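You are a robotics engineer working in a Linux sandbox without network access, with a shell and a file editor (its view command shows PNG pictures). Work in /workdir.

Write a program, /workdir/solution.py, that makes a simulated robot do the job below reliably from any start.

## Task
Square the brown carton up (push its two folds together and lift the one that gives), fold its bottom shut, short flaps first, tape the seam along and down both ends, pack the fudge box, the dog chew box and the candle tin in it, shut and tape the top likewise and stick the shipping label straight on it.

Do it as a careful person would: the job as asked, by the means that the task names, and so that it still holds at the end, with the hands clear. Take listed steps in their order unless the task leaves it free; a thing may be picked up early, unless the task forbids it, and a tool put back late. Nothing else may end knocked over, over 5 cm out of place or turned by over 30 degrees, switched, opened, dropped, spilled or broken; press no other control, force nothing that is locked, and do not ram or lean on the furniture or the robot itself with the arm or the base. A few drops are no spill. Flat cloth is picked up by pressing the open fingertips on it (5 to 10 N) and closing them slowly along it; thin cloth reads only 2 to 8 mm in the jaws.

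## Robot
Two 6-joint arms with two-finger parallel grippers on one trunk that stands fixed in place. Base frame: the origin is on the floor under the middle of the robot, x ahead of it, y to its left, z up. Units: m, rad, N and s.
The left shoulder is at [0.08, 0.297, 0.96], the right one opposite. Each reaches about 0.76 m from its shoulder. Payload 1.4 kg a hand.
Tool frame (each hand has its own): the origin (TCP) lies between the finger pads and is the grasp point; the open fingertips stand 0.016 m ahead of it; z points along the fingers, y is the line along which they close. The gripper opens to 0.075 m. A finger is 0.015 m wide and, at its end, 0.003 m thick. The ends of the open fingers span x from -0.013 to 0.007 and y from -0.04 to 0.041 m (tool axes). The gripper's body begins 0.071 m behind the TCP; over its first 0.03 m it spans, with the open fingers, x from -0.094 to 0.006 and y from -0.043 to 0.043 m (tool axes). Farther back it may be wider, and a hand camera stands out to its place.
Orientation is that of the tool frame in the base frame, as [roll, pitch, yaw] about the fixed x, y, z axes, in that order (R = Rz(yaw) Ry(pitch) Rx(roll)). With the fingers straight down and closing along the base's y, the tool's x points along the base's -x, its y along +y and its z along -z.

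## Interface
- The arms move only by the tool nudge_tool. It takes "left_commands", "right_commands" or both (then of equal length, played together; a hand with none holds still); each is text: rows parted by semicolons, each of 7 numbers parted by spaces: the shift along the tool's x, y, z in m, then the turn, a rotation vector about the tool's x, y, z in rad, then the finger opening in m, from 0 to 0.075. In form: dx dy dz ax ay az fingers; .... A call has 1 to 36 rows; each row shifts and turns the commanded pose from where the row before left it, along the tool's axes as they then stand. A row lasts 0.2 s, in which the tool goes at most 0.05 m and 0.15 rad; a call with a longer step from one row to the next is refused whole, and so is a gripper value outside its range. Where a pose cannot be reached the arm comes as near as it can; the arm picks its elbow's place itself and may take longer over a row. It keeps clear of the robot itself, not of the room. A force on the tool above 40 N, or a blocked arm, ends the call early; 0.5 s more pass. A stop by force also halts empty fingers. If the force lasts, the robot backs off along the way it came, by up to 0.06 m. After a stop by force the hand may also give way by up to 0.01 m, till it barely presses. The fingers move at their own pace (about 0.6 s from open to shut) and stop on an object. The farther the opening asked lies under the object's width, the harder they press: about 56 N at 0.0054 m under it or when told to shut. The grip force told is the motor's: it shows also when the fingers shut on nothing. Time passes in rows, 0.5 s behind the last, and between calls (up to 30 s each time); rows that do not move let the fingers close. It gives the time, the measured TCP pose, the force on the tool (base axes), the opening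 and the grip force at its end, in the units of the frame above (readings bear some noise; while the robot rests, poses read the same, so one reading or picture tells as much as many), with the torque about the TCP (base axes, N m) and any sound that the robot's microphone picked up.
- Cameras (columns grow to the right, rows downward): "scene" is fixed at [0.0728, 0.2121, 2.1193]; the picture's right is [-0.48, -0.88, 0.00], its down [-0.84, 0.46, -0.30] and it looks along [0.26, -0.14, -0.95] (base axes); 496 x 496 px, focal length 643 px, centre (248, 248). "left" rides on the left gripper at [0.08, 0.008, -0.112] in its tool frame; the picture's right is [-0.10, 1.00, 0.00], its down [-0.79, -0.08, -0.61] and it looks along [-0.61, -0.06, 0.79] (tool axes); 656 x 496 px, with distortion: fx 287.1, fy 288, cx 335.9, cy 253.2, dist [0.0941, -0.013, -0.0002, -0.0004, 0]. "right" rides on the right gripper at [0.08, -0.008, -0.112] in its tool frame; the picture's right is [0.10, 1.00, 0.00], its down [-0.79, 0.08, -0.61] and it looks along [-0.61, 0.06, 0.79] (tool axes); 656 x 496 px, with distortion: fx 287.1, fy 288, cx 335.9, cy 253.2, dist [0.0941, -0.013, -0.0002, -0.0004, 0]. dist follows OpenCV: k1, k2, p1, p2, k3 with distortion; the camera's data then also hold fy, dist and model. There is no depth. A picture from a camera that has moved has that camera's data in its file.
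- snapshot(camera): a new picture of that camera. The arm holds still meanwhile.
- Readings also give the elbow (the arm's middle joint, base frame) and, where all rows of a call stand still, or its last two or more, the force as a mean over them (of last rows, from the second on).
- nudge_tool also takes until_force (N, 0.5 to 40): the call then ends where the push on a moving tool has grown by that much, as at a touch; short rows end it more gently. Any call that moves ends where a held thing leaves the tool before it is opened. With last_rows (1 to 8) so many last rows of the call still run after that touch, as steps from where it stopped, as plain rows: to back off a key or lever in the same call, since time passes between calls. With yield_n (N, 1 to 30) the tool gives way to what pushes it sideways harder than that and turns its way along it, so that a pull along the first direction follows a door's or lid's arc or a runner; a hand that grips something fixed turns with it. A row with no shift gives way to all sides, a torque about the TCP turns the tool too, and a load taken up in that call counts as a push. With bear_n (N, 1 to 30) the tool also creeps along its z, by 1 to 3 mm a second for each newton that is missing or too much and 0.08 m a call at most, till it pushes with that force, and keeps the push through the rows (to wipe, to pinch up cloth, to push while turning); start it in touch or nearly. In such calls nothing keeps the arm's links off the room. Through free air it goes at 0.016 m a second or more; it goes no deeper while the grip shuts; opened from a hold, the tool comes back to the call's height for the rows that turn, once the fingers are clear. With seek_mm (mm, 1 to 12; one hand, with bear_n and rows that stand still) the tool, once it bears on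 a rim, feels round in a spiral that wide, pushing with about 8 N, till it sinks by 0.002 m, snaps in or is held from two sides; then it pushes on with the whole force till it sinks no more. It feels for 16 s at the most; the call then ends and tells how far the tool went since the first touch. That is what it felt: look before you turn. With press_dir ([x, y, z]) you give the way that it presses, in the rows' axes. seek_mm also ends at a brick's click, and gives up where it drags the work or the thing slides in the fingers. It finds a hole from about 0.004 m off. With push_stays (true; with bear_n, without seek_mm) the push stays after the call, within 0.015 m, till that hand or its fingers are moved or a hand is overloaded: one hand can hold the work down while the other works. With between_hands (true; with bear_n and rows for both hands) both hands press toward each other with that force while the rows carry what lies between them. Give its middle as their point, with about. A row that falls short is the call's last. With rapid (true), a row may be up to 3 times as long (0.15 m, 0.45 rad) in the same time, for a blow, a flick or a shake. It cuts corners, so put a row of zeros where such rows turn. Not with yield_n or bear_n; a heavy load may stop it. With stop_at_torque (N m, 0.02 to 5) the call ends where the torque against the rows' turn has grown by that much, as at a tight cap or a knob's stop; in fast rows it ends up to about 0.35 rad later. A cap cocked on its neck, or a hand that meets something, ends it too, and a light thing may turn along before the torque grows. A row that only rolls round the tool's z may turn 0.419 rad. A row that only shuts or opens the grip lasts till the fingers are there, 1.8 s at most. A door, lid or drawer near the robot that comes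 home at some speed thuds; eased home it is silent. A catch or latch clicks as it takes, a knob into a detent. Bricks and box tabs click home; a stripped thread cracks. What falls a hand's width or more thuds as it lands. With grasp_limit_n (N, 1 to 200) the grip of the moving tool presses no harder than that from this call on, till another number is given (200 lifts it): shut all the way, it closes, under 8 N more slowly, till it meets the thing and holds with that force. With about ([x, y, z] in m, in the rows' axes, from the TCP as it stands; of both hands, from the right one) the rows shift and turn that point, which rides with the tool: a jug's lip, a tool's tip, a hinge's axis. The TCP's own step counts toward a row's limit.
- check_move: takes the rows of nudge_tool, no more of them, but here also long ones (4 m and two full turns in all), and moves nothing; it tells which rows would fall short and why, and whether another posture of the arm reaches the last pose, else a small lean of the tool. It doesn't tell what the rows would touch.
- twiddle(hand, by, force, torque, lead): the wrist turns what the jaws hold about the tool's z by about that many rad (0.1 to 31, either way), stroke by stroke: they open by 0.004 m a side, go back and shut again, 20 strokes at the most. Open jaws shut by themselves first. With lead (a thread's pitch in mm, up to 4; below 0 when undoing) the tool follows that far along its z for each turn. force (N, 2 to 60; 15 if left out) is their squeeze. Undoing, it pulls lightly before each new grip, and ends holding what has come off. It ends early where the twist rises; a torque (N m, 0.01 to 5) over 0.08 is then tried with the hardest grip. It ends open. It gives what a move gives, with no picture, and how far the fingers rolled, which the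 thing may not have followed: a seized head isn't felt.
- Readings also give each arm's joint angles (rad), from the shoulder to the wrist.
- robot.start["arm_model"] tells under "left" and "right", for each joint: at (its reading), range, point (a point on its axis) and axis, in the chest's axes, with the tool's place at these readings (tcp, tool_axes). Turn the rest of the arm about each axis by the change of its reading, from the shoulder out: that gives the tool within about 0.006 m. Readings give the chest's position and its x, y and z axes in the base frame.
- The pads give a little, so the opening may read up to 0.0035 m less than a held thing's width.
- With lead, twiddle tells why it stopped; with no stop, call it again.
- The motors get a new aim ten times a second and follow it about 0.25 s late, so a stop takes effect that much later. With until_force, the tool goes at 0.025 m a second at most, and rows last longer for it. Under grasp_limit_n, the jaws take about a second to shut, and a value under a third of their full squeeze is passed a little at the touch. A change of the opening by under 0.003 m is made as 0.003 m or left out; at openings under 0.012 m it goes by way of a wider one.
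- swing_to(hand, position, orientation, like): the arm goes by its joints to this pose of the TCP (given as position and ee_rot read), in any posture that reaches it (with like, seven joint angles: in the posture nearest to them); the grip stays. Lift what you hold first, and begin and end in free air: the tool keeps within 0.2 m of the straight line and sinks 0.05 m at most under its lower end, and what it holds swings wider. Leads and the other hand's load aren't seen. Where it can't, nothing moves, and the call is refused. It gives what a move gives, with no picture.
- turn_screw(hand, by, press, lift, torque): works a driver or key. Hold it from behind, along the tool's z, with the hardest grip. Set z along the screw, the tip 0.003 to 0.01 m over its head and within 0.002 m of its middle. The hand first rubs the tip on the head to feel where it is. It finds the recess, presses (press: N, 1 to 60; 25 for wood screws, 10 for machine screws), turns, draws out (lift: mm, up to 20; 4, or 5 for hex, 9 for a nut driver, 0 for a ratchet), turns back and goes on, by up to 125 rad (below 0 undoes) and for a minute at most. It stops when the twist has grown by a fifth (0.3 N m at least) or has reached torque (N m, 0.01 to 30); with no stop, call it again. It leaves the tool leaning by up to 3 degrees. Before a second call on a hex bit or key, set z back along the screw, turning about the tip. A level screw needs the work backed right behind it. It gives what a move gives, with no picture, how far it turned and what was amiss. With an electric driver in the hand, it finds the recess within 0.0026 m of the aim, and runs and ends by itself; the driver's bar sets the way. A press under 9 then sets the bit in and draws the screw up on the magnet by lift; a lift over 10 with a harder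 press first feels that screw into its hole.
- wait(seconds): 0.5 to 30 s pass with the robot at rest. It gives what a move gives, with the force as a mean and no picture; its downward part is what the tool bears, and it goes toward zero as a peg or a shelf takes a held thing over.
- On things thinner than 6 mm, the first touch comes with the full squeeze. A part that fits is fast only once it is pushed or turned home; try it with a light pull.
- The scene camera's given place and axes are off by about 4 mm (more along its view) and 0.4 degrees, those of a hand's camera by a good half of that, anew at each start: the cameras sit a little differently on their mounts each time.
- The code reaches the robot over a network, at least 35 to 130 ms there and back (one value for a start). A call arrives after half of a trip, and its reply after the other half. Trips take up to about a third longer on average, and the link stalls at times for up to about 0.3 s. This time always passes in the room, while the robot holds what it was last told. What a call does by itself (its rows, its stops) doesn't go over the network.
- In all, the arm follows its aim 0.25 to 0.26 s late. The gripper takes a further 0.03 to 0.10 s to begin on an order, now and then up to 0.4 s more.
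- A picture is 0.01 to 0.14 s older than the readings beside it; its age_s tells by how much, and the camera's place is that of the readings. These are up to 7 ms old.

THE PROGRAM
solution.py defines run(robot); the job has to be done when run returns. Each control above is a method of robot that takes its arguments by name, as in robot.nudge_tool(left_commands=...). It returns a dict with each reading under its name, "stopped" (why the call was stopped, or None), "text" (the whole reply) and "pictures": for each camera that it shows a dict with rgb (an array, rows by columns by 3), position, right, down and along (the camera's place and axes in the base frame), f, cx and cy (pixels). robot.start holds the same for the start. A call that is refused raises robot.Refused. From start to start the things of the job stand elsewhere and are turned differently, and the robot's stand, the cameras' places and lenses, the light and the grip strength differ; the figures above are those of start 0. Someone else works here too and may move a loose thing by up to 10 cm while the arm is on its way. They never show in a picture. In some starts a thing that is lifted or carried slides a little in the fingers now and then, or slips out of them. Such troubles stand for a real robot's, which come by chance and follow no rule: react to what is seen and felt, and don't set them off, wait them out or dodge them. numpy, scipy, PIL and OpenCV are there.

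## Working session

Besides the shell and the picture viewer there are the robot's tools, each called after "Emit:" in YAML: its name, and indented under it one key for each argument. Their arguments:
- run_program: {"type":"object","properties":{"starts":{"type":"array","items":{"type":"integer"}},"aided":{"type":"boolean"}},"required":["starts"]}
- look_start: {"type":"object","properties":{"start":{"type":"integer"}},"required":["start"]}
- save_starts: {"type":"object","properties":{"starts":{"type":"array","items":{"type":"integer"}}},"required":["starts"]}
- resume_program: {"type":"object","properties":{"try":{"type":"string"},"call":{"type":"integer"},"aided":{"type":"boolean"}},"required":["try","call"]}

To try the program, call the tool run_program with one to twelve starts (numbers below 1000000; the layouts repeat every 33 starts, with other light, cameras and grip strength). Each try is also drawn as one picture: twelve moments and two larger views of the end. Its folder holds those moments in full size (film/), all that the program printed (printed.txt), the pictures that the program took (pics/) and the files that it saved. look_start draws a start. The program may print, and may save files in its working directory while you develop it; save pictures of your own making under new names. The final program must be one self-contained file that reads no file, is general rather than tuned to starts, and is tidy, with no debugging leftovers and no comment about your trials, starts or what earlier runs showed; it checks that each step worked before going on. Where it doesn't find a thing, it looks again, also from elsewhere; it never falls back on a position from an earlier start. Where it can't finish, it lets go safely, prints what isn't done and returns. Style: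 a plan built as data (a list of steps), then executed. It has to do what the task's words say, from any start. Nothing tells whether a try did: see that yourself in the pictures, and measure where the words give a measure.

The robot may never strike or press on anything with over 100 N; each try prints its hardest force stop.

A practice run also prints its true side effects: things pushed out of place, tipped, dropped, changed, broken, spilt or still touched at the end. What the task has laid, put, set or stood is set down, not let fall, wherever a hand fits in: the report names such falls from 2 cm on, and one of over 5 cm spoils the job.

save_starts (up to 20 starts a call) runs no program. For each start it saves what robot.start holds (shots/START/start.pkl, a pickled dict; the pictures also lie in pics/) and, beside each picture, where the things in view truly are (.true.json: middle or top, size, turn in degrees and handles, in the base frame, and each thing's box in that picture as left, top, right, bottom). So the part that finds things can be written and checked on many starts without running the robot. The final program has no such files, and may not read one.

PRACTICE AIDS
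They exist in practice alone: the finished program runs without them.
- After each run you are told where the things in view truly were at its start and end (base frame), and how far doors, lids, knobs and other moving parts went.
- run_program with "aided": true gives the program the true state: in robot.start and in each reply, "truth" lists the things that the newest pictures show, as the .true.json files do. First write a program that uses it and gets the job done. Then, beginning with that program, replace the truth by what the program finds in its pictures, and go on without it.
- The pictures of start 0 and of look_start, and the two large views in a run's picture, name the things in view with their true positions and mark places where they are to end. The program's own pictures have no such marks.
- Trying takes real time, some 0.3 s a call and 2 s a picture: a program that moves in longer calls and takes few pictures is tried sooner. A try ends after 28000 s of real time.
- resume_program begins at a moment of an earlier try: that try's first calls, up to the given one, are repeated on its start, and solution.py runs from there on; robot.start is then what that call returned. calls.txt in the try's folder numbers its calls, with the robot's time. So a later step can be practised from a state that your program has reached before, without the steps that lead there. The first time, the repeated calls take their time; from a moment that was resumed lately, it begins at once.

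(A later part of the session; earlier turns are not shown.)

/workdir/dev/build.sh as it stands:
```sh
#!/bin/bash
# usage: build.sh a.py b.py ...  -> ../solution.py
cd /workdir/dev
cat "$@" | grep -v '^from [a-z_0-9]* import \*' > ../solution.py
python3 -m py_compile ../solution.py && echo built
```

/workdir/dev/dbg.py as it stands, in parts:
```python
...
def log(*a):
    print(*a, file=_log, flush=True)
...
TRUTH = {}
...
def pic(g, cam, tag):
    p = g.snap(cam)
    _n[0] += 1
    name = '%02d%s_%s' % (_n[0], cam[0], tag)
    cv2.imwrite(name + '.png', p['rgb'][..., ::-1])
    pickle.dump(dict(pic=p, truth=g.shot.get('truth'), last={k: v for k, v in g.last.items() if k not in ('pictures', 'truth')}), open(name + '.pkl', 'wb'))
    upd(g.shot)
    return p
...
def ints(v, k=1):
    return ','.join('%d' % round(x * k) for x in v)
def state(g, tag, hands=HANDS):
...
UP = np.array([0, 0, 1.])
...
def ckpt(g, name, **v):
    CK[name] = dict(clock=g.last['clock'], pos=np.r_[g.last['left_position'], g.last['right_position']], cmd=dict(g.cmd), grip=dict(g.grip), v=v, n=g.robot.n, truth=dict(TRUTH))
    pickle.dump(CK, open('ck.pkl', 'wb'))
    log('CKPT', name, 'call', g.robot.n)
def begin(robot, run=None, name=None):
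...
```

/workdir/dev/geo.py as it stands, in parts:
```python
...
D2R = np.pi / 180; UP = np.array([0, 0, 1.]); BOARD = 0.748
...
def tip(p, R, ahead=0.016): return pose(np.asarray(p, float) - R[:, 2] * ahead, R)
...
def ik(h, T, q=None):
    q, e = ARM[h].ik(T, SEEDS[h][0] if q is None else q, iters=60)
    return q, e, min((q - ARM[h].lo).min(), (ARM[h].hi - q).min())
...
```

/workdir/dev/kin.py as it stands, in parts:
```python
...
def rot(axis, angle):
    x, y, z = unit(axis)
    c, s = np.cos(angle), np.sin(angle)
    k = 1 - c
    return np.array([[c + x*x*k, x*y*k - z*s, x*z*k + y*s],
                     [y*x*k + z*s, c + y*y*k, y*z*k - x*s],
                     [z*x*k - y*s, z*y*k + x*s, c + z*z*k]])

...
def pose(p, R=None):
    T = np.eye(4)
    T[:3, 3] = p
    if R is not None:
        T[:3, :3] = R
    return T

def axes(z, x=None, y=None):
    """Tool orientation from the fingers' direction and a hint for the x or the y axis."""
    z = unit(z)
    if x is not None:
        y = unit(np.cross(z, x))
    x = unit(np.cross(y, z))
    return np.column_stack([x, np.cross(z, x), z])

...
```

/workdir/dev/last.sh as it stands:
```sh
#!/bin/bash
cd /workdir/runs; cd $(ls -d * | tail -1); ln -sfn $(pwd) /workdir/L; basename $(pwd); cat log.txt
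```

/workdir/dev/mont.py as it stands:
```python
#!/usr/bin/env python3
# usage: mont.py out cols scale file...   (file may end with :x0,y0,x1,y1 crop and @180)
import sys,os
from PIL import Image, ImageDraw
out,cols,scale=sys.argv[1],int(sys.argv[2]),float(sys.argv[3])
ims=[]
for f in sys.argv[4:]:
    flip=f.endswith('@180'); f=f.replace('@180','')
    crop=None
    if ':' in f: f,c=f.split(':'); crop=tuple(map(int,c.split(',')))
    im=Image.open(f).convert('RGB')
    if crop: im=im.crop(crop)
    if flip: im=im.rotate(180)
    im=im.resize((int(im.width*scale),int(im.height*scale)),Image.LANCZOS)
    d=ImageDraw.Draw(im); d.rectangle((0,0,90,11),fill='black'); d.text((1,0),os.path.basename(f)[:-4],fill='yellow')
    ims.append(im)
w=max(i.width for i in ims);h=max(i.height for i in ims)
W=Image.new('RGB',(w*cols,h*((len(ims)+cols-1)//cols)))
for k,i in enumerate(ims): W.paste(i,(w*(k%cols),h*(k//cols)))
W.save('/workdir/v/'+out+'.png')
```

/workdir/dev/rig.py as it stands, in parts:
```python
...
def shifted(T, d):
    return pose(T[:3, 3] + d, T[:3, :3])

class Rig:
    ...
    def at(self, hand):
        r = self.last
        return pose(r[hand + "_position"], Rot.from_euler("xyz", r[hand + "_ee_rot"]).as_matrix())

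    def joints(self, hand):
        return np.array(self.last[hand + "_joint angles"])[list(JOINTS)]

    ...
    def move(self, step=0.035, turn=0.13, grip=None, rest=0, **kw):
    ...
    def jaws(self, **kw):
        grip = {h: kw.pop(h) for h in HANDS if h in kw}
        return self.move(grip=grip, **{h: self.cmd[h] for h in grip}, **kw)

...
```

```bash
cd /workdir; ls runs/003_start0/pics runs/004_start0/pics; python3 -c "
import json
d=json.load(open('shots/0/pics/000_scene.true.json'))
for t in d['things']:
    if 'gun' in t['name']: print(t)
d=json.load(open('shots/11/pics/000_right.true.json'))
for t in d['things']:
    if 'gun' in t['name']: print(t)
"
```

```text
runs/003_start0/pics:
000_left.json
000_left.png
000_right.json
000_right.png
000_scene.json
000_scene.png
005_right.json
005_right.png

runs/004_start0/pics:
000_left.json
000_left.png
000_right.json
000_right.png
000_scene.json
000_scene.png
005_right.json
005_right.png
008_right.json
008_right.png
010_right.json
010_right.png
012_right.json
012_right.png
015_right.json
015_right.png
017_right.json
017_right.png
020_right.json
020_right.png
022_right.json
022_right.png
024_right.json
024_right.png
027_right.json
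027_right.png
029_right.json
029_right.png
031_right.json
031_right.png
034_right.json
034_right.png
036_left.json
036_left.png
038_left.json
038_left.png
041_left.json
041_left.png
043_left.json
043_left.png
046_left.json
046_left.png
047_scene.json
047_scene.png
```

```bash
cd /workdir; P=runs/004_start0/pics; python3 dev/mont.py a 3 0.6 $P/005_right.png $P/008_right.png $P/010_right.png $P/012_right.png $P/015_right.png $P/017_right.png $P/020_right.png $P/022_right.png $P/024_right.png
```

```text
(no output)
```

View /workdir/v/a.png

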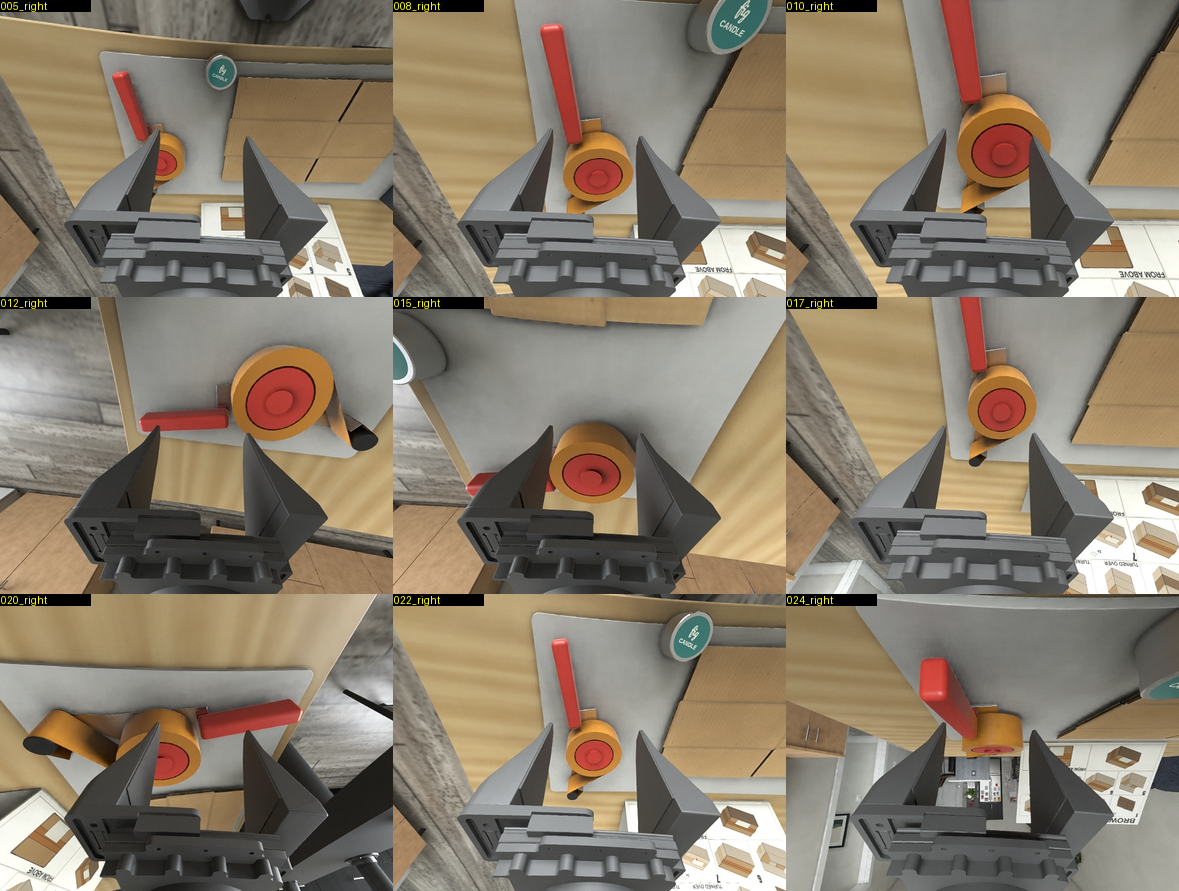

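```bash
cd /workdir; P=runs/004_start0/pics; python3 dev/mont.py a 2 3 $P/012_right.png:450,70,656,270 $P/020_right.png:20,150,226,350; python3 dev/mont.py b 2 0.8 $P/027_right.png $P/029_right.png $P/031_right.png $P/034_right.png
```

```text
(no output)
```

View /workdir/v/a.png

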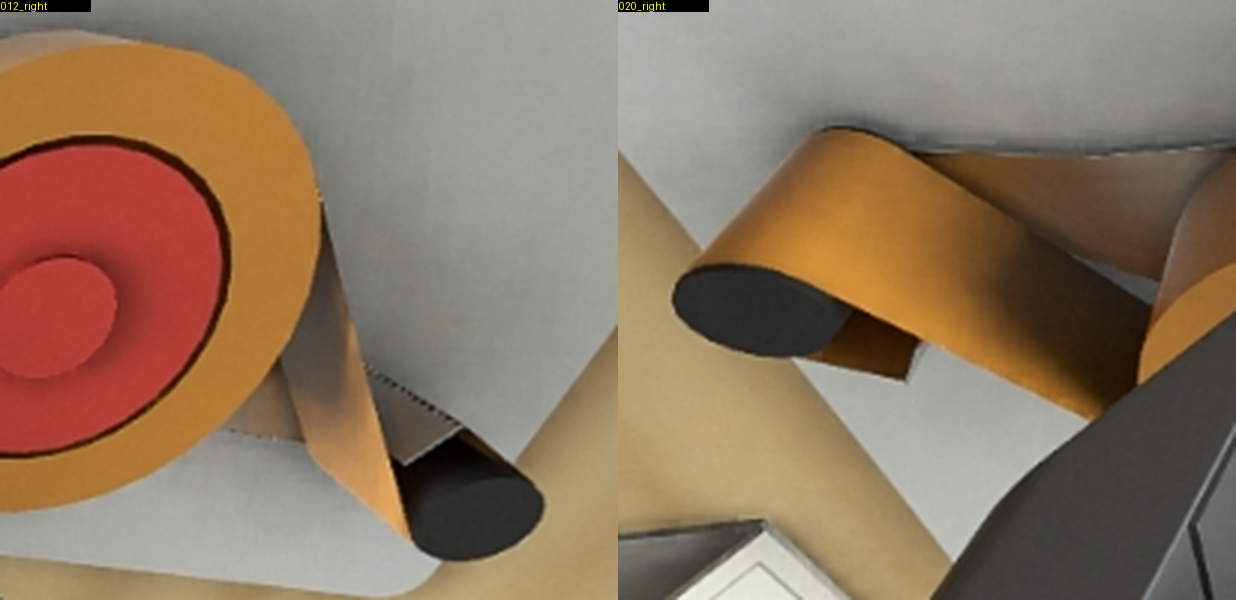

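View /workdir/v/b.png

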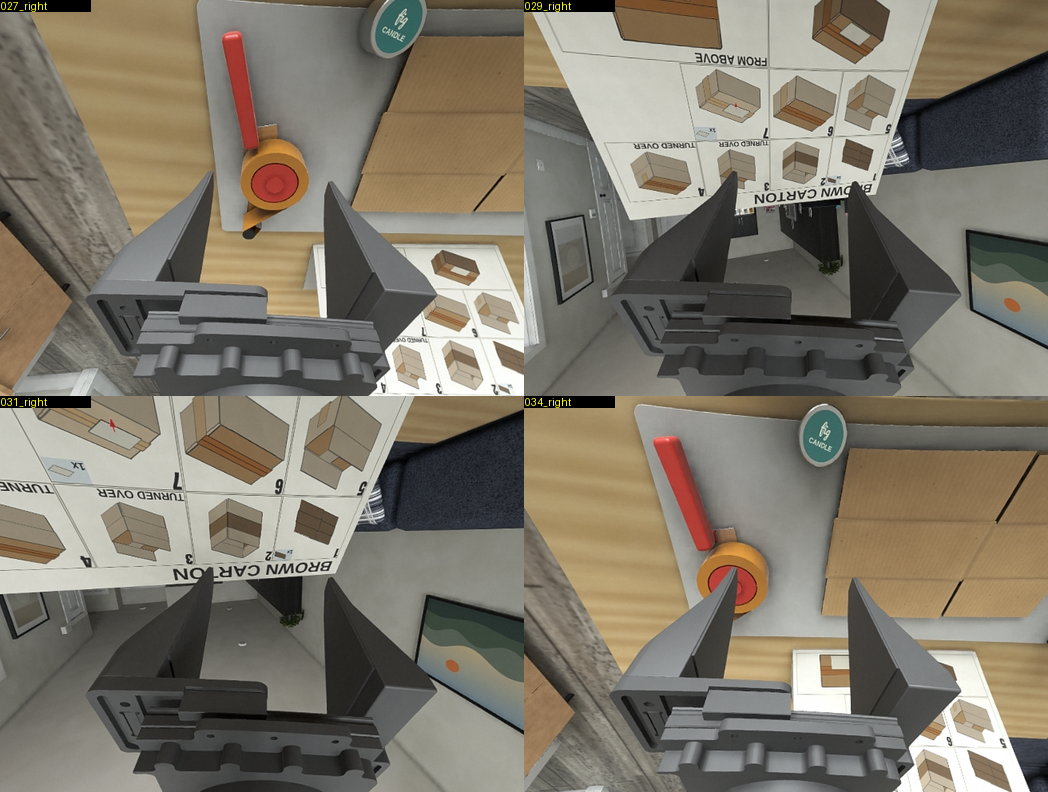

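```bash
cd /workdir/dev; cat > t3.py <<'E'
from geo import *
def grip(al,gx=-.07,flip=1):
    a=al*D2R
    R=axes([np.cos(a),0,-np.sin(a)],x=flip*np.array([np.sin(a),0,np.cos(a)]))
    return tip([gx,-.018,-.024],R)
def best(h,T):
    b=(-9,None)
    for s in ([.2,.8,1.7,.3,1.57,0],[-.5,.8,1.7,.8,1.57,1.9],[-.5,.8,1.7,.8,1.57,-1.9],[.8,.3,1,0,.8,0]):
        q,e,m=ik(h,T,np.array(s))
        if e<.001 and m>b[0]: b=(m,q)
    return b
if __name__=='__main__':
  for al in (90,70,55,45):
    for bx,by in ((.40,-.19),(.40,.03),(.45,-.09),(.55,-.19),(.55,.03)):
        ok=[y for y in range(-180,180,10) if best('right',pose([bx-.011,by-.376,.777],rot(UP,y*D2R))@grip(al))[0]>.05]
        print(al,bx,by,ok)
E
python3 t3.py
```

```text
90 0.4 -0.19 [-180, -170, -160, -150, -140, -130, -120, -110, -100, 20, 30, 40, 50, 60, 70, 80, 90, 100, 110, 150, 160, 170]
90 0.4 0.03 [-180, -170, -160, -150, -140, -130, -120, -110, -100, -90, -80, -70, -60, 40, 50, 60, 70, 80, 90, 100, 110, 120, 130, 140, 150, 160, 170]
90 0.45 -0.09 [-180, -170, -160, -150, -140, -130, -120, -110, -100, -90, -80, 30, 40, 50, 60, 70, 80, 90, 100, 110, 120, 130, 140, 150, 160, 170]
90 0.55 -0.19 [-110, -100, -90, 30]
90 0.55 0.03 [-120, -110, -100, -90, -80, -70, -60, 50, 60, 70, 80, 90]
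70 0.4 -0.19 [-150, -140, -130, -120, -110, -100, -90, 10, 20, 30, 40, 50, 60]
70 0.4 0.03 [-170, -160, -150, -140, -130, -120, -110, -100, -90, -80, -70, -60, -50, 30, 40, 50, 60, 70, 80, 90, 100, 110, 120, 130, 140]
70 0.45 -0.09 [-140, -130, -120, -110, -100, -90, -80, -70, 20, 30, 40, 50, 60, 70, 80]
70 0.55 -0.19 [-110, -100, -90, -80, 20, 30, 40]
70 0.55 0.03 [-100, -90, -80, -70, -60, 50, 60, 70, 80]
55 0.4 -0.19 [-140, -130, -120, -110, -100, -90, 10, 20, 30, 40, 50]
55 0.4 0.03 [-130, -120, -110, -100, -90, -80, -70, -60, -50, 30, 40, 50, 60, 70, 80, 90, 100]
55 0.45 -0.09 [-120, -110, -100, -90, -80, -70, 20, 30, 40, 50, 60, 70]
55 0.55 -0.19 [-100, -90, -80, 20, 30, 40]
55 0.55 0.03 [-90, -80, -70, -60, 40, 50, 60, 70]
45 0.4 -0.19 [-130, -120, -110, -100, -90, 10, 20, 30, 40, 50]
45 0.4 0.03 [-110, -100, -90, -80, -70, -60, -50, -40, 30, 40, 50, 60, 70, 80, 90]
45 0.45 -0.09 [-110, -100, -90, -80, -70, 20, 30, 40, 50, 60]
45 0.55 -0.19 [-100, -90, -80, 20, 30, 40]
45 0.55 0.03 [-90, -80, -70, -60, 40, 50, 60, 70]
```

```bash
cd /workdir/dev; cat > e4.py <<'E'
from dbg import *
def gripf(al,gx=-.07,flip=1):
    a=al*D2R
    R=axes([np.cos(a),0,-np.sin(a)],x=flip*np.array([np.sin(a),0,np.cos(a)]))
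    return tip([gx,-.018,-.024],R)
def gunpose():
    t=TRUTH['red tape gun']; return pose(t['centre'],rot(UP,t['yaw']*D2R))
def run(robot):
    g,_=begin(robot)
    log(TRUTH['red tape gun'])
    G=gunpose(); H=gripf(90,-.06,-1)
    g.move(right=[shifted(G@H,UP*.12),shifted(G@H,UP*.05)],grip=dict(right=.055)); g.move(right=G@H,step=.015); state(g,'down',['right'])
    g.jaws(right=0); state(g,'grip',['right'])
    G2=pose(G[:3,3],rot(UP,35*D2R))
    g.move(right=[shifted(G@H,UP*.02),shifted(G2@H,UP*.02),G2@H],step=.015,turn=.08); state(g,'turned',['right'])
    g.jaws(right=.055); g.move(right=shifted(g.cmd['right'],UP*.1)); state(g,'up',['right'])
    G=gunpose(); H=gripf(60,-.045,1)
    A=shifted(G@H,UP*.1)
    mid=[pose(g.cmd['right'][:3,3],rot(UP,a*D2R)@g.cmd['right'][:3,:3]) for a in (-60,-120,-170)]
    g.move(right=mid+[A]); state(g,'over',['right']); log(g.joints('right'))
    g.move(right=G@H,step=.015); state(g,'down',['right']); pic(g,'right','down')
    g.jaws(right=0); state(g,'grip',['right'])
    G=gunpose(); Hm=np.linalg.inv(G)@g.at('right'); log(Hm)
    g.move(right=shifted(g.cmd['right'],UP*.15),step=.02); state(g,'lift',['right']); log(TRUTH['red tape gun'])
    Gu=pose([.42,-.32,1.02],np.column_stack([[0,0,-1],[0,-1,0],[-1,0,0]]))
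    g.move(right=Gu@Hm,turn=.1,rest=3); state(g,'upright',['right']); log(TRUTH['red tape gun'],g.joints('right'))
    ckpt(g,'up',Hm=Hm)
    g.move(left=pose([.42,.05,.9],axes([.3,-1,-.9],x=[0,0,-1]))); state(g,'look',['left'])
    pic(g,'left','up'); pic(g,'scene','up'); pic(g,'right','up')
E
./build.sh kin.py rig.py dbg.py e4.py
```

```text
built
```

Emit:
run_program:
  starts: [11]
  aided: true

```text
start 11: the program crashed; ended at 0 s after 0 calls; force stops 0; side effects: none; picture: runs/012_start11/film.png
truly, at the start (base frame, m): brown carton middle [0.425, -0.005, 0.75], turned -90.0 degrees; fudge box middle [0.31, 0.24, 0.766], turned -86.0 degrees; brown carton inside top [0.38, -0.005, 0.836], turned -90.0 degrees; dog chew box middle [0.418, 0.236, 0.768], turned -146.0 degrees; candle tin middle [0.315, -0.355, 0.768], turned -90.0 degrees; shipping label middle [0.545, 0.26, 0.823], turned -90.0 degrees; brown carton left bottom flap middle [0.335, 0.03, 0.757], turned to 0.0 degrees (shut 90.0, open 0.0); brown carton back bottom flap middle [0.331, -0.175, 0.76], turned to 0.0 degrees (shut 90.0, open 0.0); brown carton front bottom flap middle [0.331, -0.005, 0.75], turned to 0.0 degrees (shut 90.0, open 0.0); brown carton left wall middle [0.425, 0.03, 0.757], turned to 2.0 degrees (shut 90.0, open 0.0); label feeder middle [0.571, 0.26, 0.785], turned -90.0 degrees; brown carton right bottom flap middle [0.335, -0.21, 0.753], turned to -0.0 degrees (shut 90.0, open 0.0); brown carton back wall middle [0.425, -0.175, 0.76], turned to 178.0 degrees (shut 90.0, open 0.0); brown carton left top flap middle [0.515, 0.03, 0.757], turned to 0.0 degrees (shut 90.0, open 0.0); grey packing board middle [0.45, -0.09, 0.744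], turned -90.0 degrees; brown carton right wall middle [0.425, -0.21, 0.753], turned to 2.0 degrees (shut 90.0, open 0.0)
truly, at the end (base frame, m): brown carton middle [0.425, -0.005, 0.75], turned -90.0 degrees; fudge box middle [0.31, 0.24, 0.766], turned -86.0 degrees; brown carton inside top [0.38, -0.005, 0.836], turned -90.0 degrees; dog chew box middle [0.418, 0.236, 0.768], turned -146.0 degrees; candle tin middle [0.315, -0.355, 0.768], turned -90.0 degrees; shipping label middle [0.545, 0.26, 0.823], turned -90.0 degrees; brown carton left bottom flap middle [0.335, 0.03, 0.757], turned to 0.0 degrees (shut 90.0, open 0.0); brown carton back bottom flap middle [0.331, -0.175, 0.76], turned to 0.0 degrees (shut 90.0, open 0.0); brown carton front bottom flap middle [0.331, -0.005, 0.75], turned to 0.0 degrees (shut 90.0, open 0.0); brown carton left wall middle [0.425, 0.03, 0.757], turned to 2.0 degrees (shut 90.0, open 0.0); label feeder middle [0.571, 0.26, 0.785], turned -90.0 degrees; brown carton right bottom flap middle [0.335, -0.21, 0.753], turned to -0.0 degrees (shut 90.0, open 0.0); brown carton back wall middle [0.425, -0.175, 0.76], turned to 178.0 degrees (shut 90.0, open 0.0); brown carton left top flap middle [0.515, 0.03, 0.757], turned to 0.0 degrees (shut 90.0, open 0.0); grey packing board middle [0.45, -0.09, 0.744], turned -90.0 degrees; brown carton right wall middle [0.425, -0.21, 0.753], turned to 2.0 degrees (shut 90.0, open 0.0)
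truly, parts that move: brown carton left bottom flap turns from 90 (shut) to 0 (open) degrees: 0 at the start, 0 to 0 on the way, 0 at the end; brown carton back bottom flap turns from 90 (shut) to 0 (open) degrees: 0 at the start, 0 to 0 on the way, 0 at the end; brown carton front bottom flap turns from 90 (shut) to 0 (open) degrees: 0 at the start, 0 to 0 on the way, 0 at the end; brown carton left wall turns from 90 (shut) to 0 (open) degrees: 2 at the start, 2 to 2 on the way, 2 at the end; brown carton right bottom flap turns from 90 (shut) to 0 (open) degrees: -0 at the start, -0 to -0 on the way, -0 at the end; brown carton back wall turns from 90 (shut) to 0 (open) degrees: 178 at the start, 178 to 178 on the way, 178 at the end; brown carton left top flap turns from 90 (shut) to 0 (open) degrees: 0 at the start, 0 to 0 on the way, 0 at the end; brown carton right wall turns from 90 (shut) to 0 (open) degrees: 2 at the start, 2 to 2 on the way, 2 at the end
Traceback (most recent call last):
  File "solution.py", line 252, in run
    log(TRUTH['red tape gun'])
        ~~~~~^^^^^^^^^^^^^^^^
KeyError: 'red tape gun'
```

```bash
cd /workdir; dev/last.sh; python3 dev/mont.py a 2 0.9 L/0*.png
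```

```text
012_start11Traceback (most recent call last):
  File "/workdir/dev/mont.py", line 11, in <module>
    im=Image.open(f).convert('RGB')
       ~~~~~~~~~~^^^
    fp = builtins.open(filename, "rb")
FileNotFoundError: [Errno 2] No such file or directory: 'L/0*.png'
```

View /workdir/v/a.png

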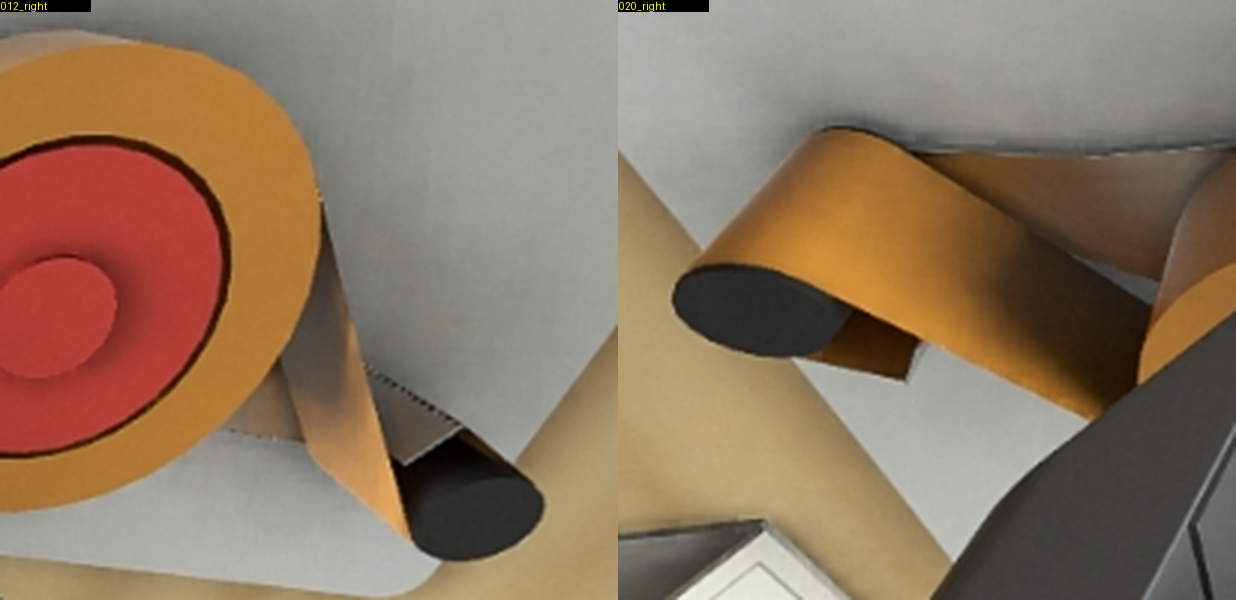

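```bash
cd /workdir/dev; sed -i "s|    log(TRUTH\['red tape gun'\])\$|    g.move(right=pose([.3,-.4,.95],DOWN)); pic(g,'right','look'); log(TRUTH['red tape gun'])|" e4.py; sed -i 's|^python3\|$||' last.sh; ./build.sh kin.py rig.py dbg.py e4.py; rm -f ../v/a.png
```

```text
built
```

Emit:
run_program:
  starts: [11]
  aided: true

```text
start 11: the program ran to its end; ended at 34 s after 18 calls; force stops 0; side effects: parcel gun is still touched; picture: runs/013_start11/film.png
truly, at the start (base frame, m): brown carton middle [0.425, -0.005, 0.75], turned -90.0 degrees; fudge box middle [0.31, 0.24, 0.766], turned -86.0 degrees; brown carton inside top [0.38, -0.005, 0.836], turned -90.0 degrees; dog chew box middle [0.418, 0.236, 0.768], turned -146.0 degrees; candle tin middle [0.315, -0.355, 0.768], turned -90.0 degrees; shipping label middle [0.545, 0.26, 0.823], turned -90.0 degrees; brown carton left bottom flap middle [0.335, 0.03, 0.757], turned to 0.0 degrees (shut 90.0, open 0.0); brown carton back bottom flap middle [0.331, -0.175, 0.76], turned to 0.0 degrees (shut 90.0, open 0.0); brown carton front bottom flap middle [0.331, -0.005, 0.75], turned to 0.0 degrees (shut 90.0, open 0.0); brown carton left wall middle [0.425, 0.03, 0.757], turned to 2.0 degrees (shut 90.0, open 0.0); label feeder middle [0.571, 0.26, 0.785], turned -90.0 degrees; brown carton right bottom flap middle [0.335, -0.21, 0.753], turned to -0.0 degrees (shut 90.0, open 0.0); brown carton back wall middle [0.425, -0.175, 0.76], turned to 178.0 degrees (shut 90.0, open 0.0); brown carton left top flap middle [0.515, 0.03, 0.757], turned to 0.0 degrees (shut 90.0, open 0.0); grey packing board middle [0.45, -0.09, 0.744], turned -90.0 degrees; brown carton right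 wall middle [0.425, -0.21, 0.753], turned to 2.0 degrees (shut 90.0, open 0.0)
truly, at the end (base frame, m): fudge box middle [0.31, 0.24, 0.766], turned -86.0 degrees; brown carton inside top [0.38, -0.005, 0.836], turned -90.0 degrees; dog chew box middle [0.418, 0.236, 0.768], turned -146.0 degrees; candle tin middle [0.315, -0.355, 0.768], turned -90.0 degrees; shipping label middle [0.545, 0.26, 0.823], turned -90.0 degrees; red tape gun middle [0.402, -0.317, 0.994], turned 172.0 degrees; brown carton left wall middle [0.425, 0.03, 0.757], turned to 2.0 degrees (shut 90.0, open 0.0); brown carton left bottom flap middle [0.335, 0.03, 0.757], turned to 0.0 degrees (shut 90.0, open 0.0); brown carton left top flap middle [0.515, 0.03, 0.757], turned to 0.0 degrees (shut 90.0, open 0.0); brown carton front bottom flap middle [0.331, -0.005, 0.75], turned to 0.0 degrees (shut 90.0, open 0.0); brown carton front top flap middle [0.519, -0.005, 0.75], turned to 0.0 degrees (shut 90.0, open 0.0); grey packing board middle [0.45, -0.09, 0.744], turned -90.0 degrees; brown carton back wall middle [0.425, -0.175, 0.76], turned to 178.0 degrees (shut 90.0, open 0.0); label feeder middle [0.571, 0.26, 0.785], turned -90.0 degrees; brown carton back bottom flap middle [0.331, -0.175, 0.76], turned to 0.0 degrees (shut 90.0, open 0.0); brown carton back top flap middle [0.519, -0.175, 0.76], turned to 0.0 degrees (shut 90.0, open 0.0)
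truly, parts that move: brown carton left bottom flap turns from 90 (shut) to 0 (open) degrees: 0 at the start, 0 to 0 on the way, 0 at the end; brown carton back bottom flap turns from 90 (shut) to 0 (open) degrees: 0 at the start, 0 to 0 on the way, 0 at the end; brown carton front bottom flap turns from 90 (shut) to 0 (open) degrees: 0 at the start, 0 to 0 on the way, 0 at the end; brown carton left wall turns from 90 (shut) to 0 (open) degrees: 2 at the start, 2 to 2 on the way, 2 at the end; brown carton right bottom flap turns from 90 (shut) to 0 (open) degrees: -0 at the start, -0 to -0 on the way, -0 at the end; brown carton back wall turns from 90 (shut) to 0 (open) degrees: 178 at the start, 178 to 178 on the way, 178 at the end; brown carton left top flap turns from 90 (shut) to 0 (open) degrees: 0 at the start, 0 to 0 on the way, 0 at the end; brown carton right wall turns from 90 (shut) to 0 (open) degrees: 2 at the start, 2 to 2 on the way, 2 at the end
```

```bash
cd /workdir; dev/last.sh; python3 dev/mont.py a 2 0.9 L/0[2-9]*.png
```

```text
013_start11
{'name': 'red tape gun', 'centre': [0.439, -0.466, 0.777], 'size': [0.307, 0.125, 0.058], 'yaw': 10.0, 'tilt': 0, 'foot_top_z': [0.748, 0.806], 'handles': [[0.35, -0.499, 0.777]]}
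down t6 C[425,-5,750 y-90 t0] G[439,-466,777 y10 t0] L[545,260,823 y-90 t0] Fu[310,240,766 y-86 t0] Do[418,236,768 y-146 t0] Ti[315,-355,768 y-90 t0] bb=0 fb=0 lb=0 rb=0 rt=0 W=2 |r 384,-495,776 e1,-1,7 r0,0,0 F-3,0,4 w55.0
grip t7 G[442,-465,777 y11 t0] |r 384,-495,774 e1,-1,5 r0,0,0 F-2,1,3 w21.7
turned t9 G[441,-466,777 y36 t0] lt=0 |r 401,-517,775 e1,-1,6 r0,0,0 F-2,0,1 w21.7
up t12 |r 399,-517,866 e-2,-2,-3 r0,0,0 F-4,3,-1 w54.8
over t19 |r 410,-511,870 e2,0,3 r0,0,0 F0,0,0 w54.8
[-0.841  0.527  1.789  0.761  1.054  1.684]
down t21 G[440,-466,779 y37 t3] |r 411,-513,775 e2,-1,8 r-1,0,0 F-2,3,5 w54.8
grip t22 G[443,-466,779 y37 t2] |r 411,-514,775 e2,-2,9 r0,0,0 F-1,0,3 w22.0
[[ 0.8652 -0.0221  0.5009 -0.0543]
 [-0.0136 -0.9997 -0.0205 -0.0189]
 [ 0.5012  0.0109 -0.8653 -0.0036]
 [ 0.      0.      0.      1.    ]]
lift t24 G[431,-463,895 y37 t2] ft=0 |r 400,-511,896 e-9,0,-20 r-1,4,0 F0,2,-6 w21.7
{'name': 'red tape gun', 'centre': [0.431, -0.463, 0.895], 'size': [0.307, 0.125, 0.058], 'yaw': 37.0, 'tilt': 2, 'foot_top_z': [0.861, 0.93], 'handles': [[0.367, -0.534, 0.897]]}
upright t31 G[402,-317,994 y172 t82] |r 411,-300,1047 e-13,1,-27 r1,6,0 F1,0,-4 w21.7
{'name': 'red tape gun', 'centre': [0.402, -0.317, 0.994], 'size': [0.307, 0.125, 0.058], 'yaw': 172.0, 'tilt': 82, 'foot_top_z': [0.836, 1.151], 'handles': [[0.414, -0.302, 1.086]]} [-0.021 -0.337  2.084  0.463  1.532  0.014]
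CKPT up call 14
look t34 |l 420,52,901 e0,2,1 r0,0,1 F-5,2,0 w75.0
```

View /workdir/v/a.png

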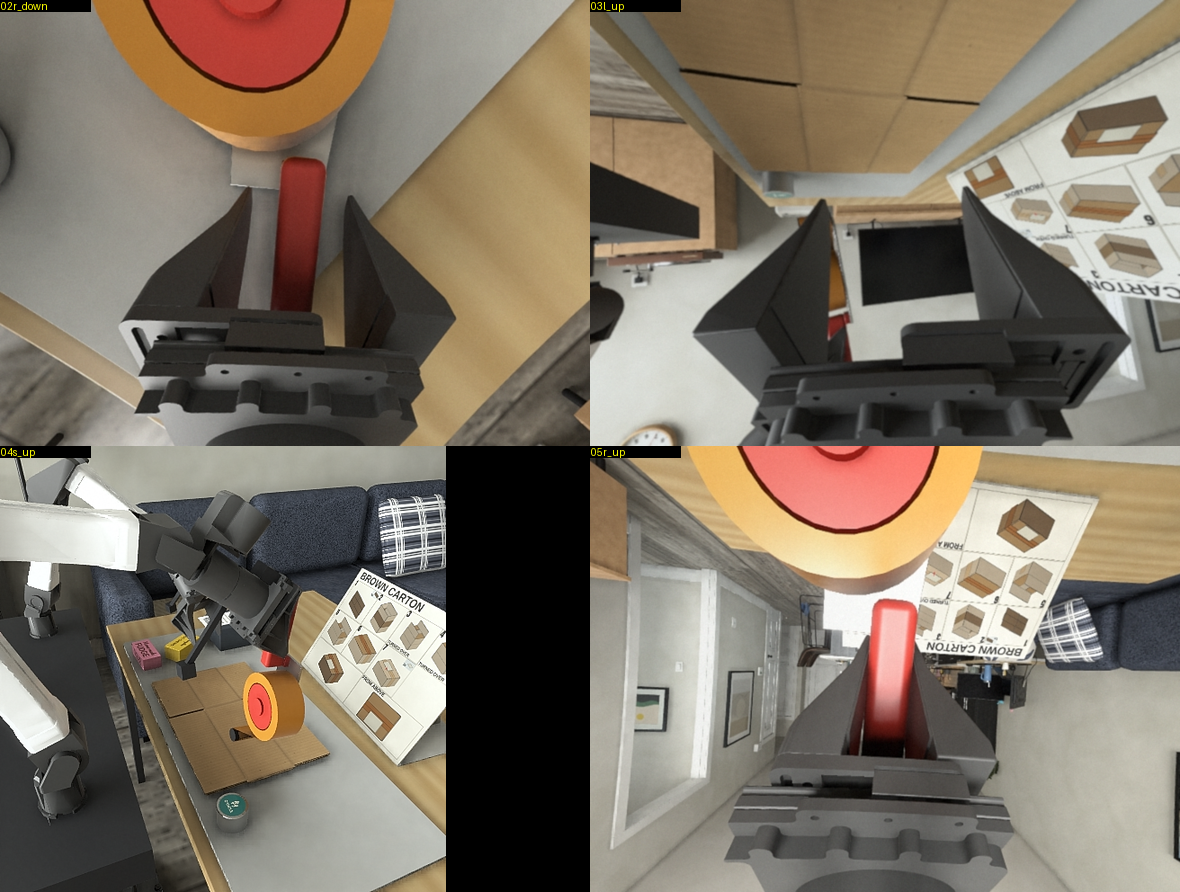

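```bash
cd /workdir/dev; cat >> dbg.py <<'E'

def aim(eye, target, xh=(0, 0, -1)):
    """tool pose whose camera at eye sees target in the free upper part of the picture"""
    eye = np.array(eye, float)
    R = axes(np.array(target) - eye, x=xh) @ rot([0, 1, 0], 14 * D2R)
    return pose(eye - R @ [0.08, 0, -0.112], R)
def settle(g, h, T, n=2):
    for _ in range(n):
        M, C = g.at(h), g.cmd[h]
        g.move(**{h: pose(C[:3, 3] + T[:3, 3] - M[:3, 3], T[:3, :3] @ M[:3, :3].T @ C[:3, :3])}, rest=1)
    C = g.cmd[h]
    dp, dR = C[:3, 3] - T[:3, 3], C[:3, :3] @ T[:3, :3].T
    return lambda X: pose(X[:3, 3] + dp, dR @ X[:3, :3])
E
cat > e5.py <<'E'
from dbg import *
ROLL=np.array([.14,-.048,0])
def run(robot):
    g,v=begin(robot,'013','up'); Hm=v['Hm']
    def gun(p,th=0):
        R=rot([1,0,0],-th*D2R)@np.column_stack([[0,0,-1],[0,-1,0],[-1,0,0]])
        return pose(np.array(p)-R@ROLL,R)@Hm
    def st(tag):
        G=g.at('right')@np.linalg.inv(Hm)
        state(g,tag+' roller %s th%.0f'%(ints(G[:3,3]+G[:3,:3]@ROLL,1000),np.degrees(np.arctan2(-G[1,0],-G[2,0]))),['right'])
    g.move(left=aim([.5,.08,.84],[.425,-.15,.78]),right=gun([.425,-.25,.83]),grip=dict(left=.075))
    B=settle(g,'right',gun([.425,-.25,.80])); st('over'); pic(g,'left','over')
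    z=.762+.0125
    g.move(right=B(gun([.425,-.25,z-.015])),step=.01,rest=2); st('press')
    for y in (-.23,-.2,-.15):
        g.move(right=B(gun([.425,y,z-.015])),step=.01,rest=2); st('y%.2f'%y)
    pic(g,'scene','laid'); pic(g,'left','laid')
    ckpt(g,'laid',Hm=Hm)
    g.move(right=B(gun([.425,-.12,z+.04])),step=.01,rest=2); st('lifted')
    pic(g,'scene','lift'); pic(g,'left','lift')
    for th in (-15,-30,-45,-60,-75):
        g.move(right=B(gun([.425,-.12,z+.04],th)),step=.01,turn=.05,rest=2); st('th%d'%th)
    pic(g,'scene','tilt'); pic(g,'left','tilt')
E
./build.sh kin.py rig.py dbg.py e5.py
```

```text
built
```

Emit:
resume_program:
  try: "013_start11"
  call: 14
  aided: true

```text
start 11: the program ran to its end; ended at 56 s after 20 calls; force stops 0; side effects: parcel gun is still touched; picture: runs/014_start11/film.png
truly, at the start (base frame, m): brown carton middle [0.425, -0.005, 0.75], turned -90.0 degrees; fudge box middle [0.31, 0.24, 0.766], turned -86.0 degrees; brown carton inside top [0.38, -0.005, 0.836], turned -90.0 degrees; dog chew box middle [0.418, 0.236, 0.768], turned -146.0 degrees; candle tin middle [0.315, -0.355, 0.768], turned -90.0 degrees; shipping label middle [0.545, 0.26, 0.823], turned -90.0 degrees; brown carton left bottom flap middle [0.335, 0.03, 0.757], turned to 0.0 degrees (shut 90.0, open 0.0); brown carton back bottom flap middle [0.331, -0.175, 0.76], turned to 0.0 degrees (shut 90.0, open 0.0); brown carton front bottom flap middle [0.331, -0.005, 0.75], turned to 0.0 degrees (shut 90.0, open 0.0); brown carton left wall middle [0.425, 0.03, 0.757], turned to 2.0 degrees (shut 90.0, open 0.0); label feeder middle [0.571, 0.26, 0.785], turned -90.0 degrees; brown carton right bottom flap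 middle [0.335, -0.21, 0.753], turned to -0.0 degrees (shut 90.0, open 0.0); brown carton back wall middle [0.425, -0.175, 0.76], turned to 178.0 degrees (shut 90.0, open 0.0); brown carton left top flap middle [0.515, 0.03, 0.757], turned to 0.0 degrees (shut 90.0, open 0.0); grey packing board middle [0.45, -0.09, 0.744], turned -90.0 degrees; brown carton right wall middle [0.425, -0.21, 0.753], turned to 2.0 degrees (shut 90.0, open 0.0)
truly, at the end (base frame, m): brown carton inside top [0.38, -0.008, 0.84], turned -90.0 degrees; dog chew box middle [0.418, 0.236, 0.768], turned -146.0 degrees; candle tin middle [0.315, -0.355, 0.768], turned -90.0 degrees; red tape gun middle [0.443, -0.265, 0.835], turned 90.0 degrees; grey packing board middle [0.45, -0.09, 0.744], turned -90.0 degrees; brown carton front top flap middle [0.519, -0.005, 0.753], turned to 0.0 degrees (shut 90.0, open 0.0); brown carton left wall middle [0.425, 0.03, 0.761], turned to 2.0 degrees (shut 90.0, open 0.0); brown carton left top flap middle [0.515, 0.03, 0.761], turned to 0.0 degrees (shut 90.0, open 0.0); brown carton back wall middle [0.425, -0.175, 0.758], turned to 178.0 degrees (shut 90.0, open 0.0); brown carton front bottom flap middle [0.331, -0.005, 0.753], turned to 0.0 degrees (shut 90.0, open 0.0); brown carton back top flap middle [0.519, -0.175, 0.758], turned to 0.0 degrees (shut 90.0, open 0.0); brown carton right top flap middle [0.515, -0.21, 0.75], turned to 0.0 degrees (shut 90.0, open 0.0); brown carton left bottom flap middle [0.335, 0.03, 0.761], turned to 0.0 degrees (shut 90.0, open 0.0); brown carton back bottom flap middle [0.331, -0.175, 0.758], turned to 0.0 degrees (shut 90.0, open 0.0); label feeder middle [0.571, 0.26, 0.785], turned -90.0 degrees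; carton leaflet middle [0.789, -0.159, 0.873], turned -94.0 degrees
truly, parts that move: brown carton left bottom flap turns from 90 (shut) to 0 (open) degrees: 0 at the start, 0 to 0 on the way, 0 at the end; brown carton back bottom flap turns from 90 (shut) to 0 (open) degrees: 0 at the start, 0 to 0 on the way, 0 at the end; brown carton front bottom flap turns from 90 (shut) to 0 (open) degrees: 0 at the start, 0 to 0 on the way, 0 at the end; brown carton left wall turns from 90 (shut) to 0 (open) degrees: 2 at the start, 2 to 2 on the way, 2 at the end; brown carton right bottom flap turns from 90 (shut) to 0 (open) degrees: -0 at the start, -0 to -0 on the way, -0 at the end; brown carton back wall turns from 90 (shut) to 0 (open) degrees: 178 at the start, 178 to 178 on the way, 178 at the end; brown carton left top flap turns from 90 (shut) to 0 (open) degrees: 0 at the start, 0 to 0 on the way, 0 at the end; brown carton right wall turns from 90 (shut) to 0 (open) degrees: 2 at the start, 2 to 2 on the way, 2 at the end
```

```bash
cd /workdir; dev/last.sh; python3 dev/mont.py a 3 1.2 L/0[246]s*.png:100,150,420,450 L/02s*.png:100,150,420,450 L/04s*.png:100,150,420,450 L/06s*.png:100,150,420,450 2>/dev/null; python3 dev/mont.py a 3 0.8 L/02s*.png L/04s*.png L/06s*.png L/03l*.png L/05l*.png L/07l*.png
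```

```text
014_start11
resumed 30.8 30.8 0,0,0,0,0,0
over roller 423,-249,796 th-0 t37 C[425,-5,750 y-90 t0] G[424,-297,936 y170 t88] L[545,260,823 y-90 t0] Fu[310,240,766 y-86 t0] Do[418,236,768 y-146 t0] Ti[315,-355,768 y-90 t0] fb=0 lb=0 bt=0 ft=0 lt=0 W=2 |r 428,-279,990 e-14,-1,-32 r0,7,0 F1,0,-4 w21.7
press roller 437,-248,770 th-0 t39 G[432,-296,910 y48 t91] rt=0 |r 433,-278,964 e-9,0,-17 r0,4,0 F0,-1,0 w21.7
y-0.23 roller 438,-232,770 th0 t40 G[433,-279,911 y7 t91] |r 433,-261,965 e-9,-3,-17 r0,4,0 F-2,-1,-2 w21.7
y-0.20 roller 441,-203,772 th0 t42 G[433,-250,913 y-12 t92] |r 433,-231,967 e-9,-3,-15 r0,3,0 F-2,-2,-3 w21.7
y-0.15 roller 446,-154,774 th1 t44 G[438,-201,915 y-21 t92] |r 437,-181,969 e-5,-3,-13 r-1,3,0 F-2,-2,-3 w21.7
CKPT laid call 24
lifted roller 432,-128,813 th2 t46 G[430,-171,955 y-102 t89] |r 432,-150,1009 e-10,-3,-28 r-2,5,1 F-1,-2,-5 w21.7
th-15 roller 424,-130,806 th-12 t48 G[425,-206,932 y101 t88] |r 429,-201,989 e-13,-4,-34 r-2,7,0 F2,1,-3 w21.7
th-30 roller 426,-124,809 th-29 t50 G[426,-233,910 y94 t89] |r 430,-243,966 e-12,-2,-30 r-1,7,0 F-1,0,-3 w21.7
th-45 roller 436,-123,815 th-44 t53 G[433,-254,885 y90 t91] |r 434,-278,935 e-8,-2,-24 r-1,5,-1 F0,1,-3 w21.7
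th-60 roller 441,-120,820 th-59 t55 G[438,-265,853 y89 t93] |r 438,-302,895 e-4,0,-19 r-1,4,-1 F-2,1,-2 w21.7
  !unreach right 442,-314,865 0.076 [-0.47  0.84  2.56 -1.54  0.59  1.28]
th-75 roller 444,-117,824 th-68 t56 G[443,-265,835 y90 t94] |r 442,-308,872 e0,6,7 r-7,3,-1 F-2,1,0 w21.7
```

View /workdir/v/a.png

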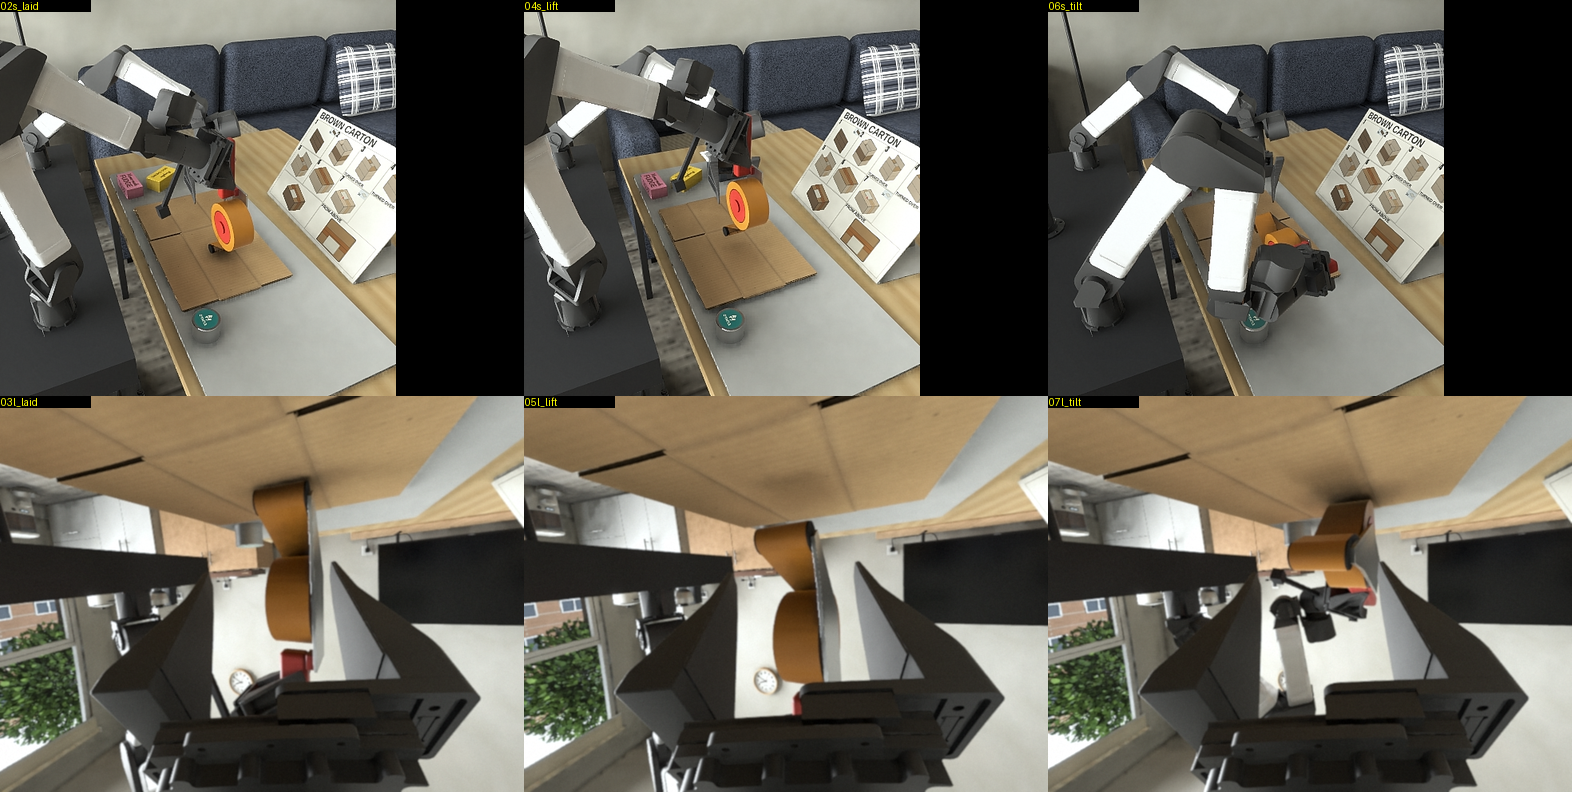

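```bash
cd /workdir/dev; cat > e5.py <<'E'
from dbg import *
ROLL=np.array([.14,-.048,0])
def run(robot):
    g,v=begin(robot,'013','up'); Hm=v['Hm']
    def gun(p,th=0):
        R=rot([1,0,0],-th*D2R)@np.column_stack([[0,0,-1],[0,-1,0],[-1,0,0]])
        return pose(np.array(p)-R@ROLL,R)@Hm
    def st(tag):
        G=g.at('right')@np.linalg.inv(Hm)
        state(g,tag+' roller %s th%.0f'%(ints(G[:3,3]+G[:3,:3]@ROLL,1000),np.degrees(np.arctan2(-G[1,0],-G[2,0]))),['right'])
    g.move(left=aim([.56,-.0,.86],[.425,-.2,.76]),right=gun([.425,-.25,.83]),grip=dict(left=.075))
    z=.762+.0125
    def P(y,dz,th=0): return gun([.425,y,z+dz],th)
    g.move(right=P(-.25,-.02),step=.01,rest=2); st('press')
    for y in (-.23,-.2):
        g.move(right=P(y,-.02),step=.01,rest=2); st('y%.2f'%y)
    g.move(right=P(-.18,.08),step=.01,rest=2); st('lifted')
    pic(g,'scene','lift'); pic(g,'left','lift')
    g.move(right=[P(-.18,.06,-25),P(-.18,-.01,-25)],step=.01,rest=2); st('press')
    g.move(right=[P(-.14,-.01,-25)],step=.01,rest=2); st('drag')
    g.move(right=P(-.12,.08),step=.01,rest=2); st('lifted')
    pic(g,'scene','lift'); pic(g,'left','lift')
    log([k for k in g.last], g.last['text'][:1500])
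E
./build.sh kin.py rig.py dbg.py e5.py
```

```text
built
```

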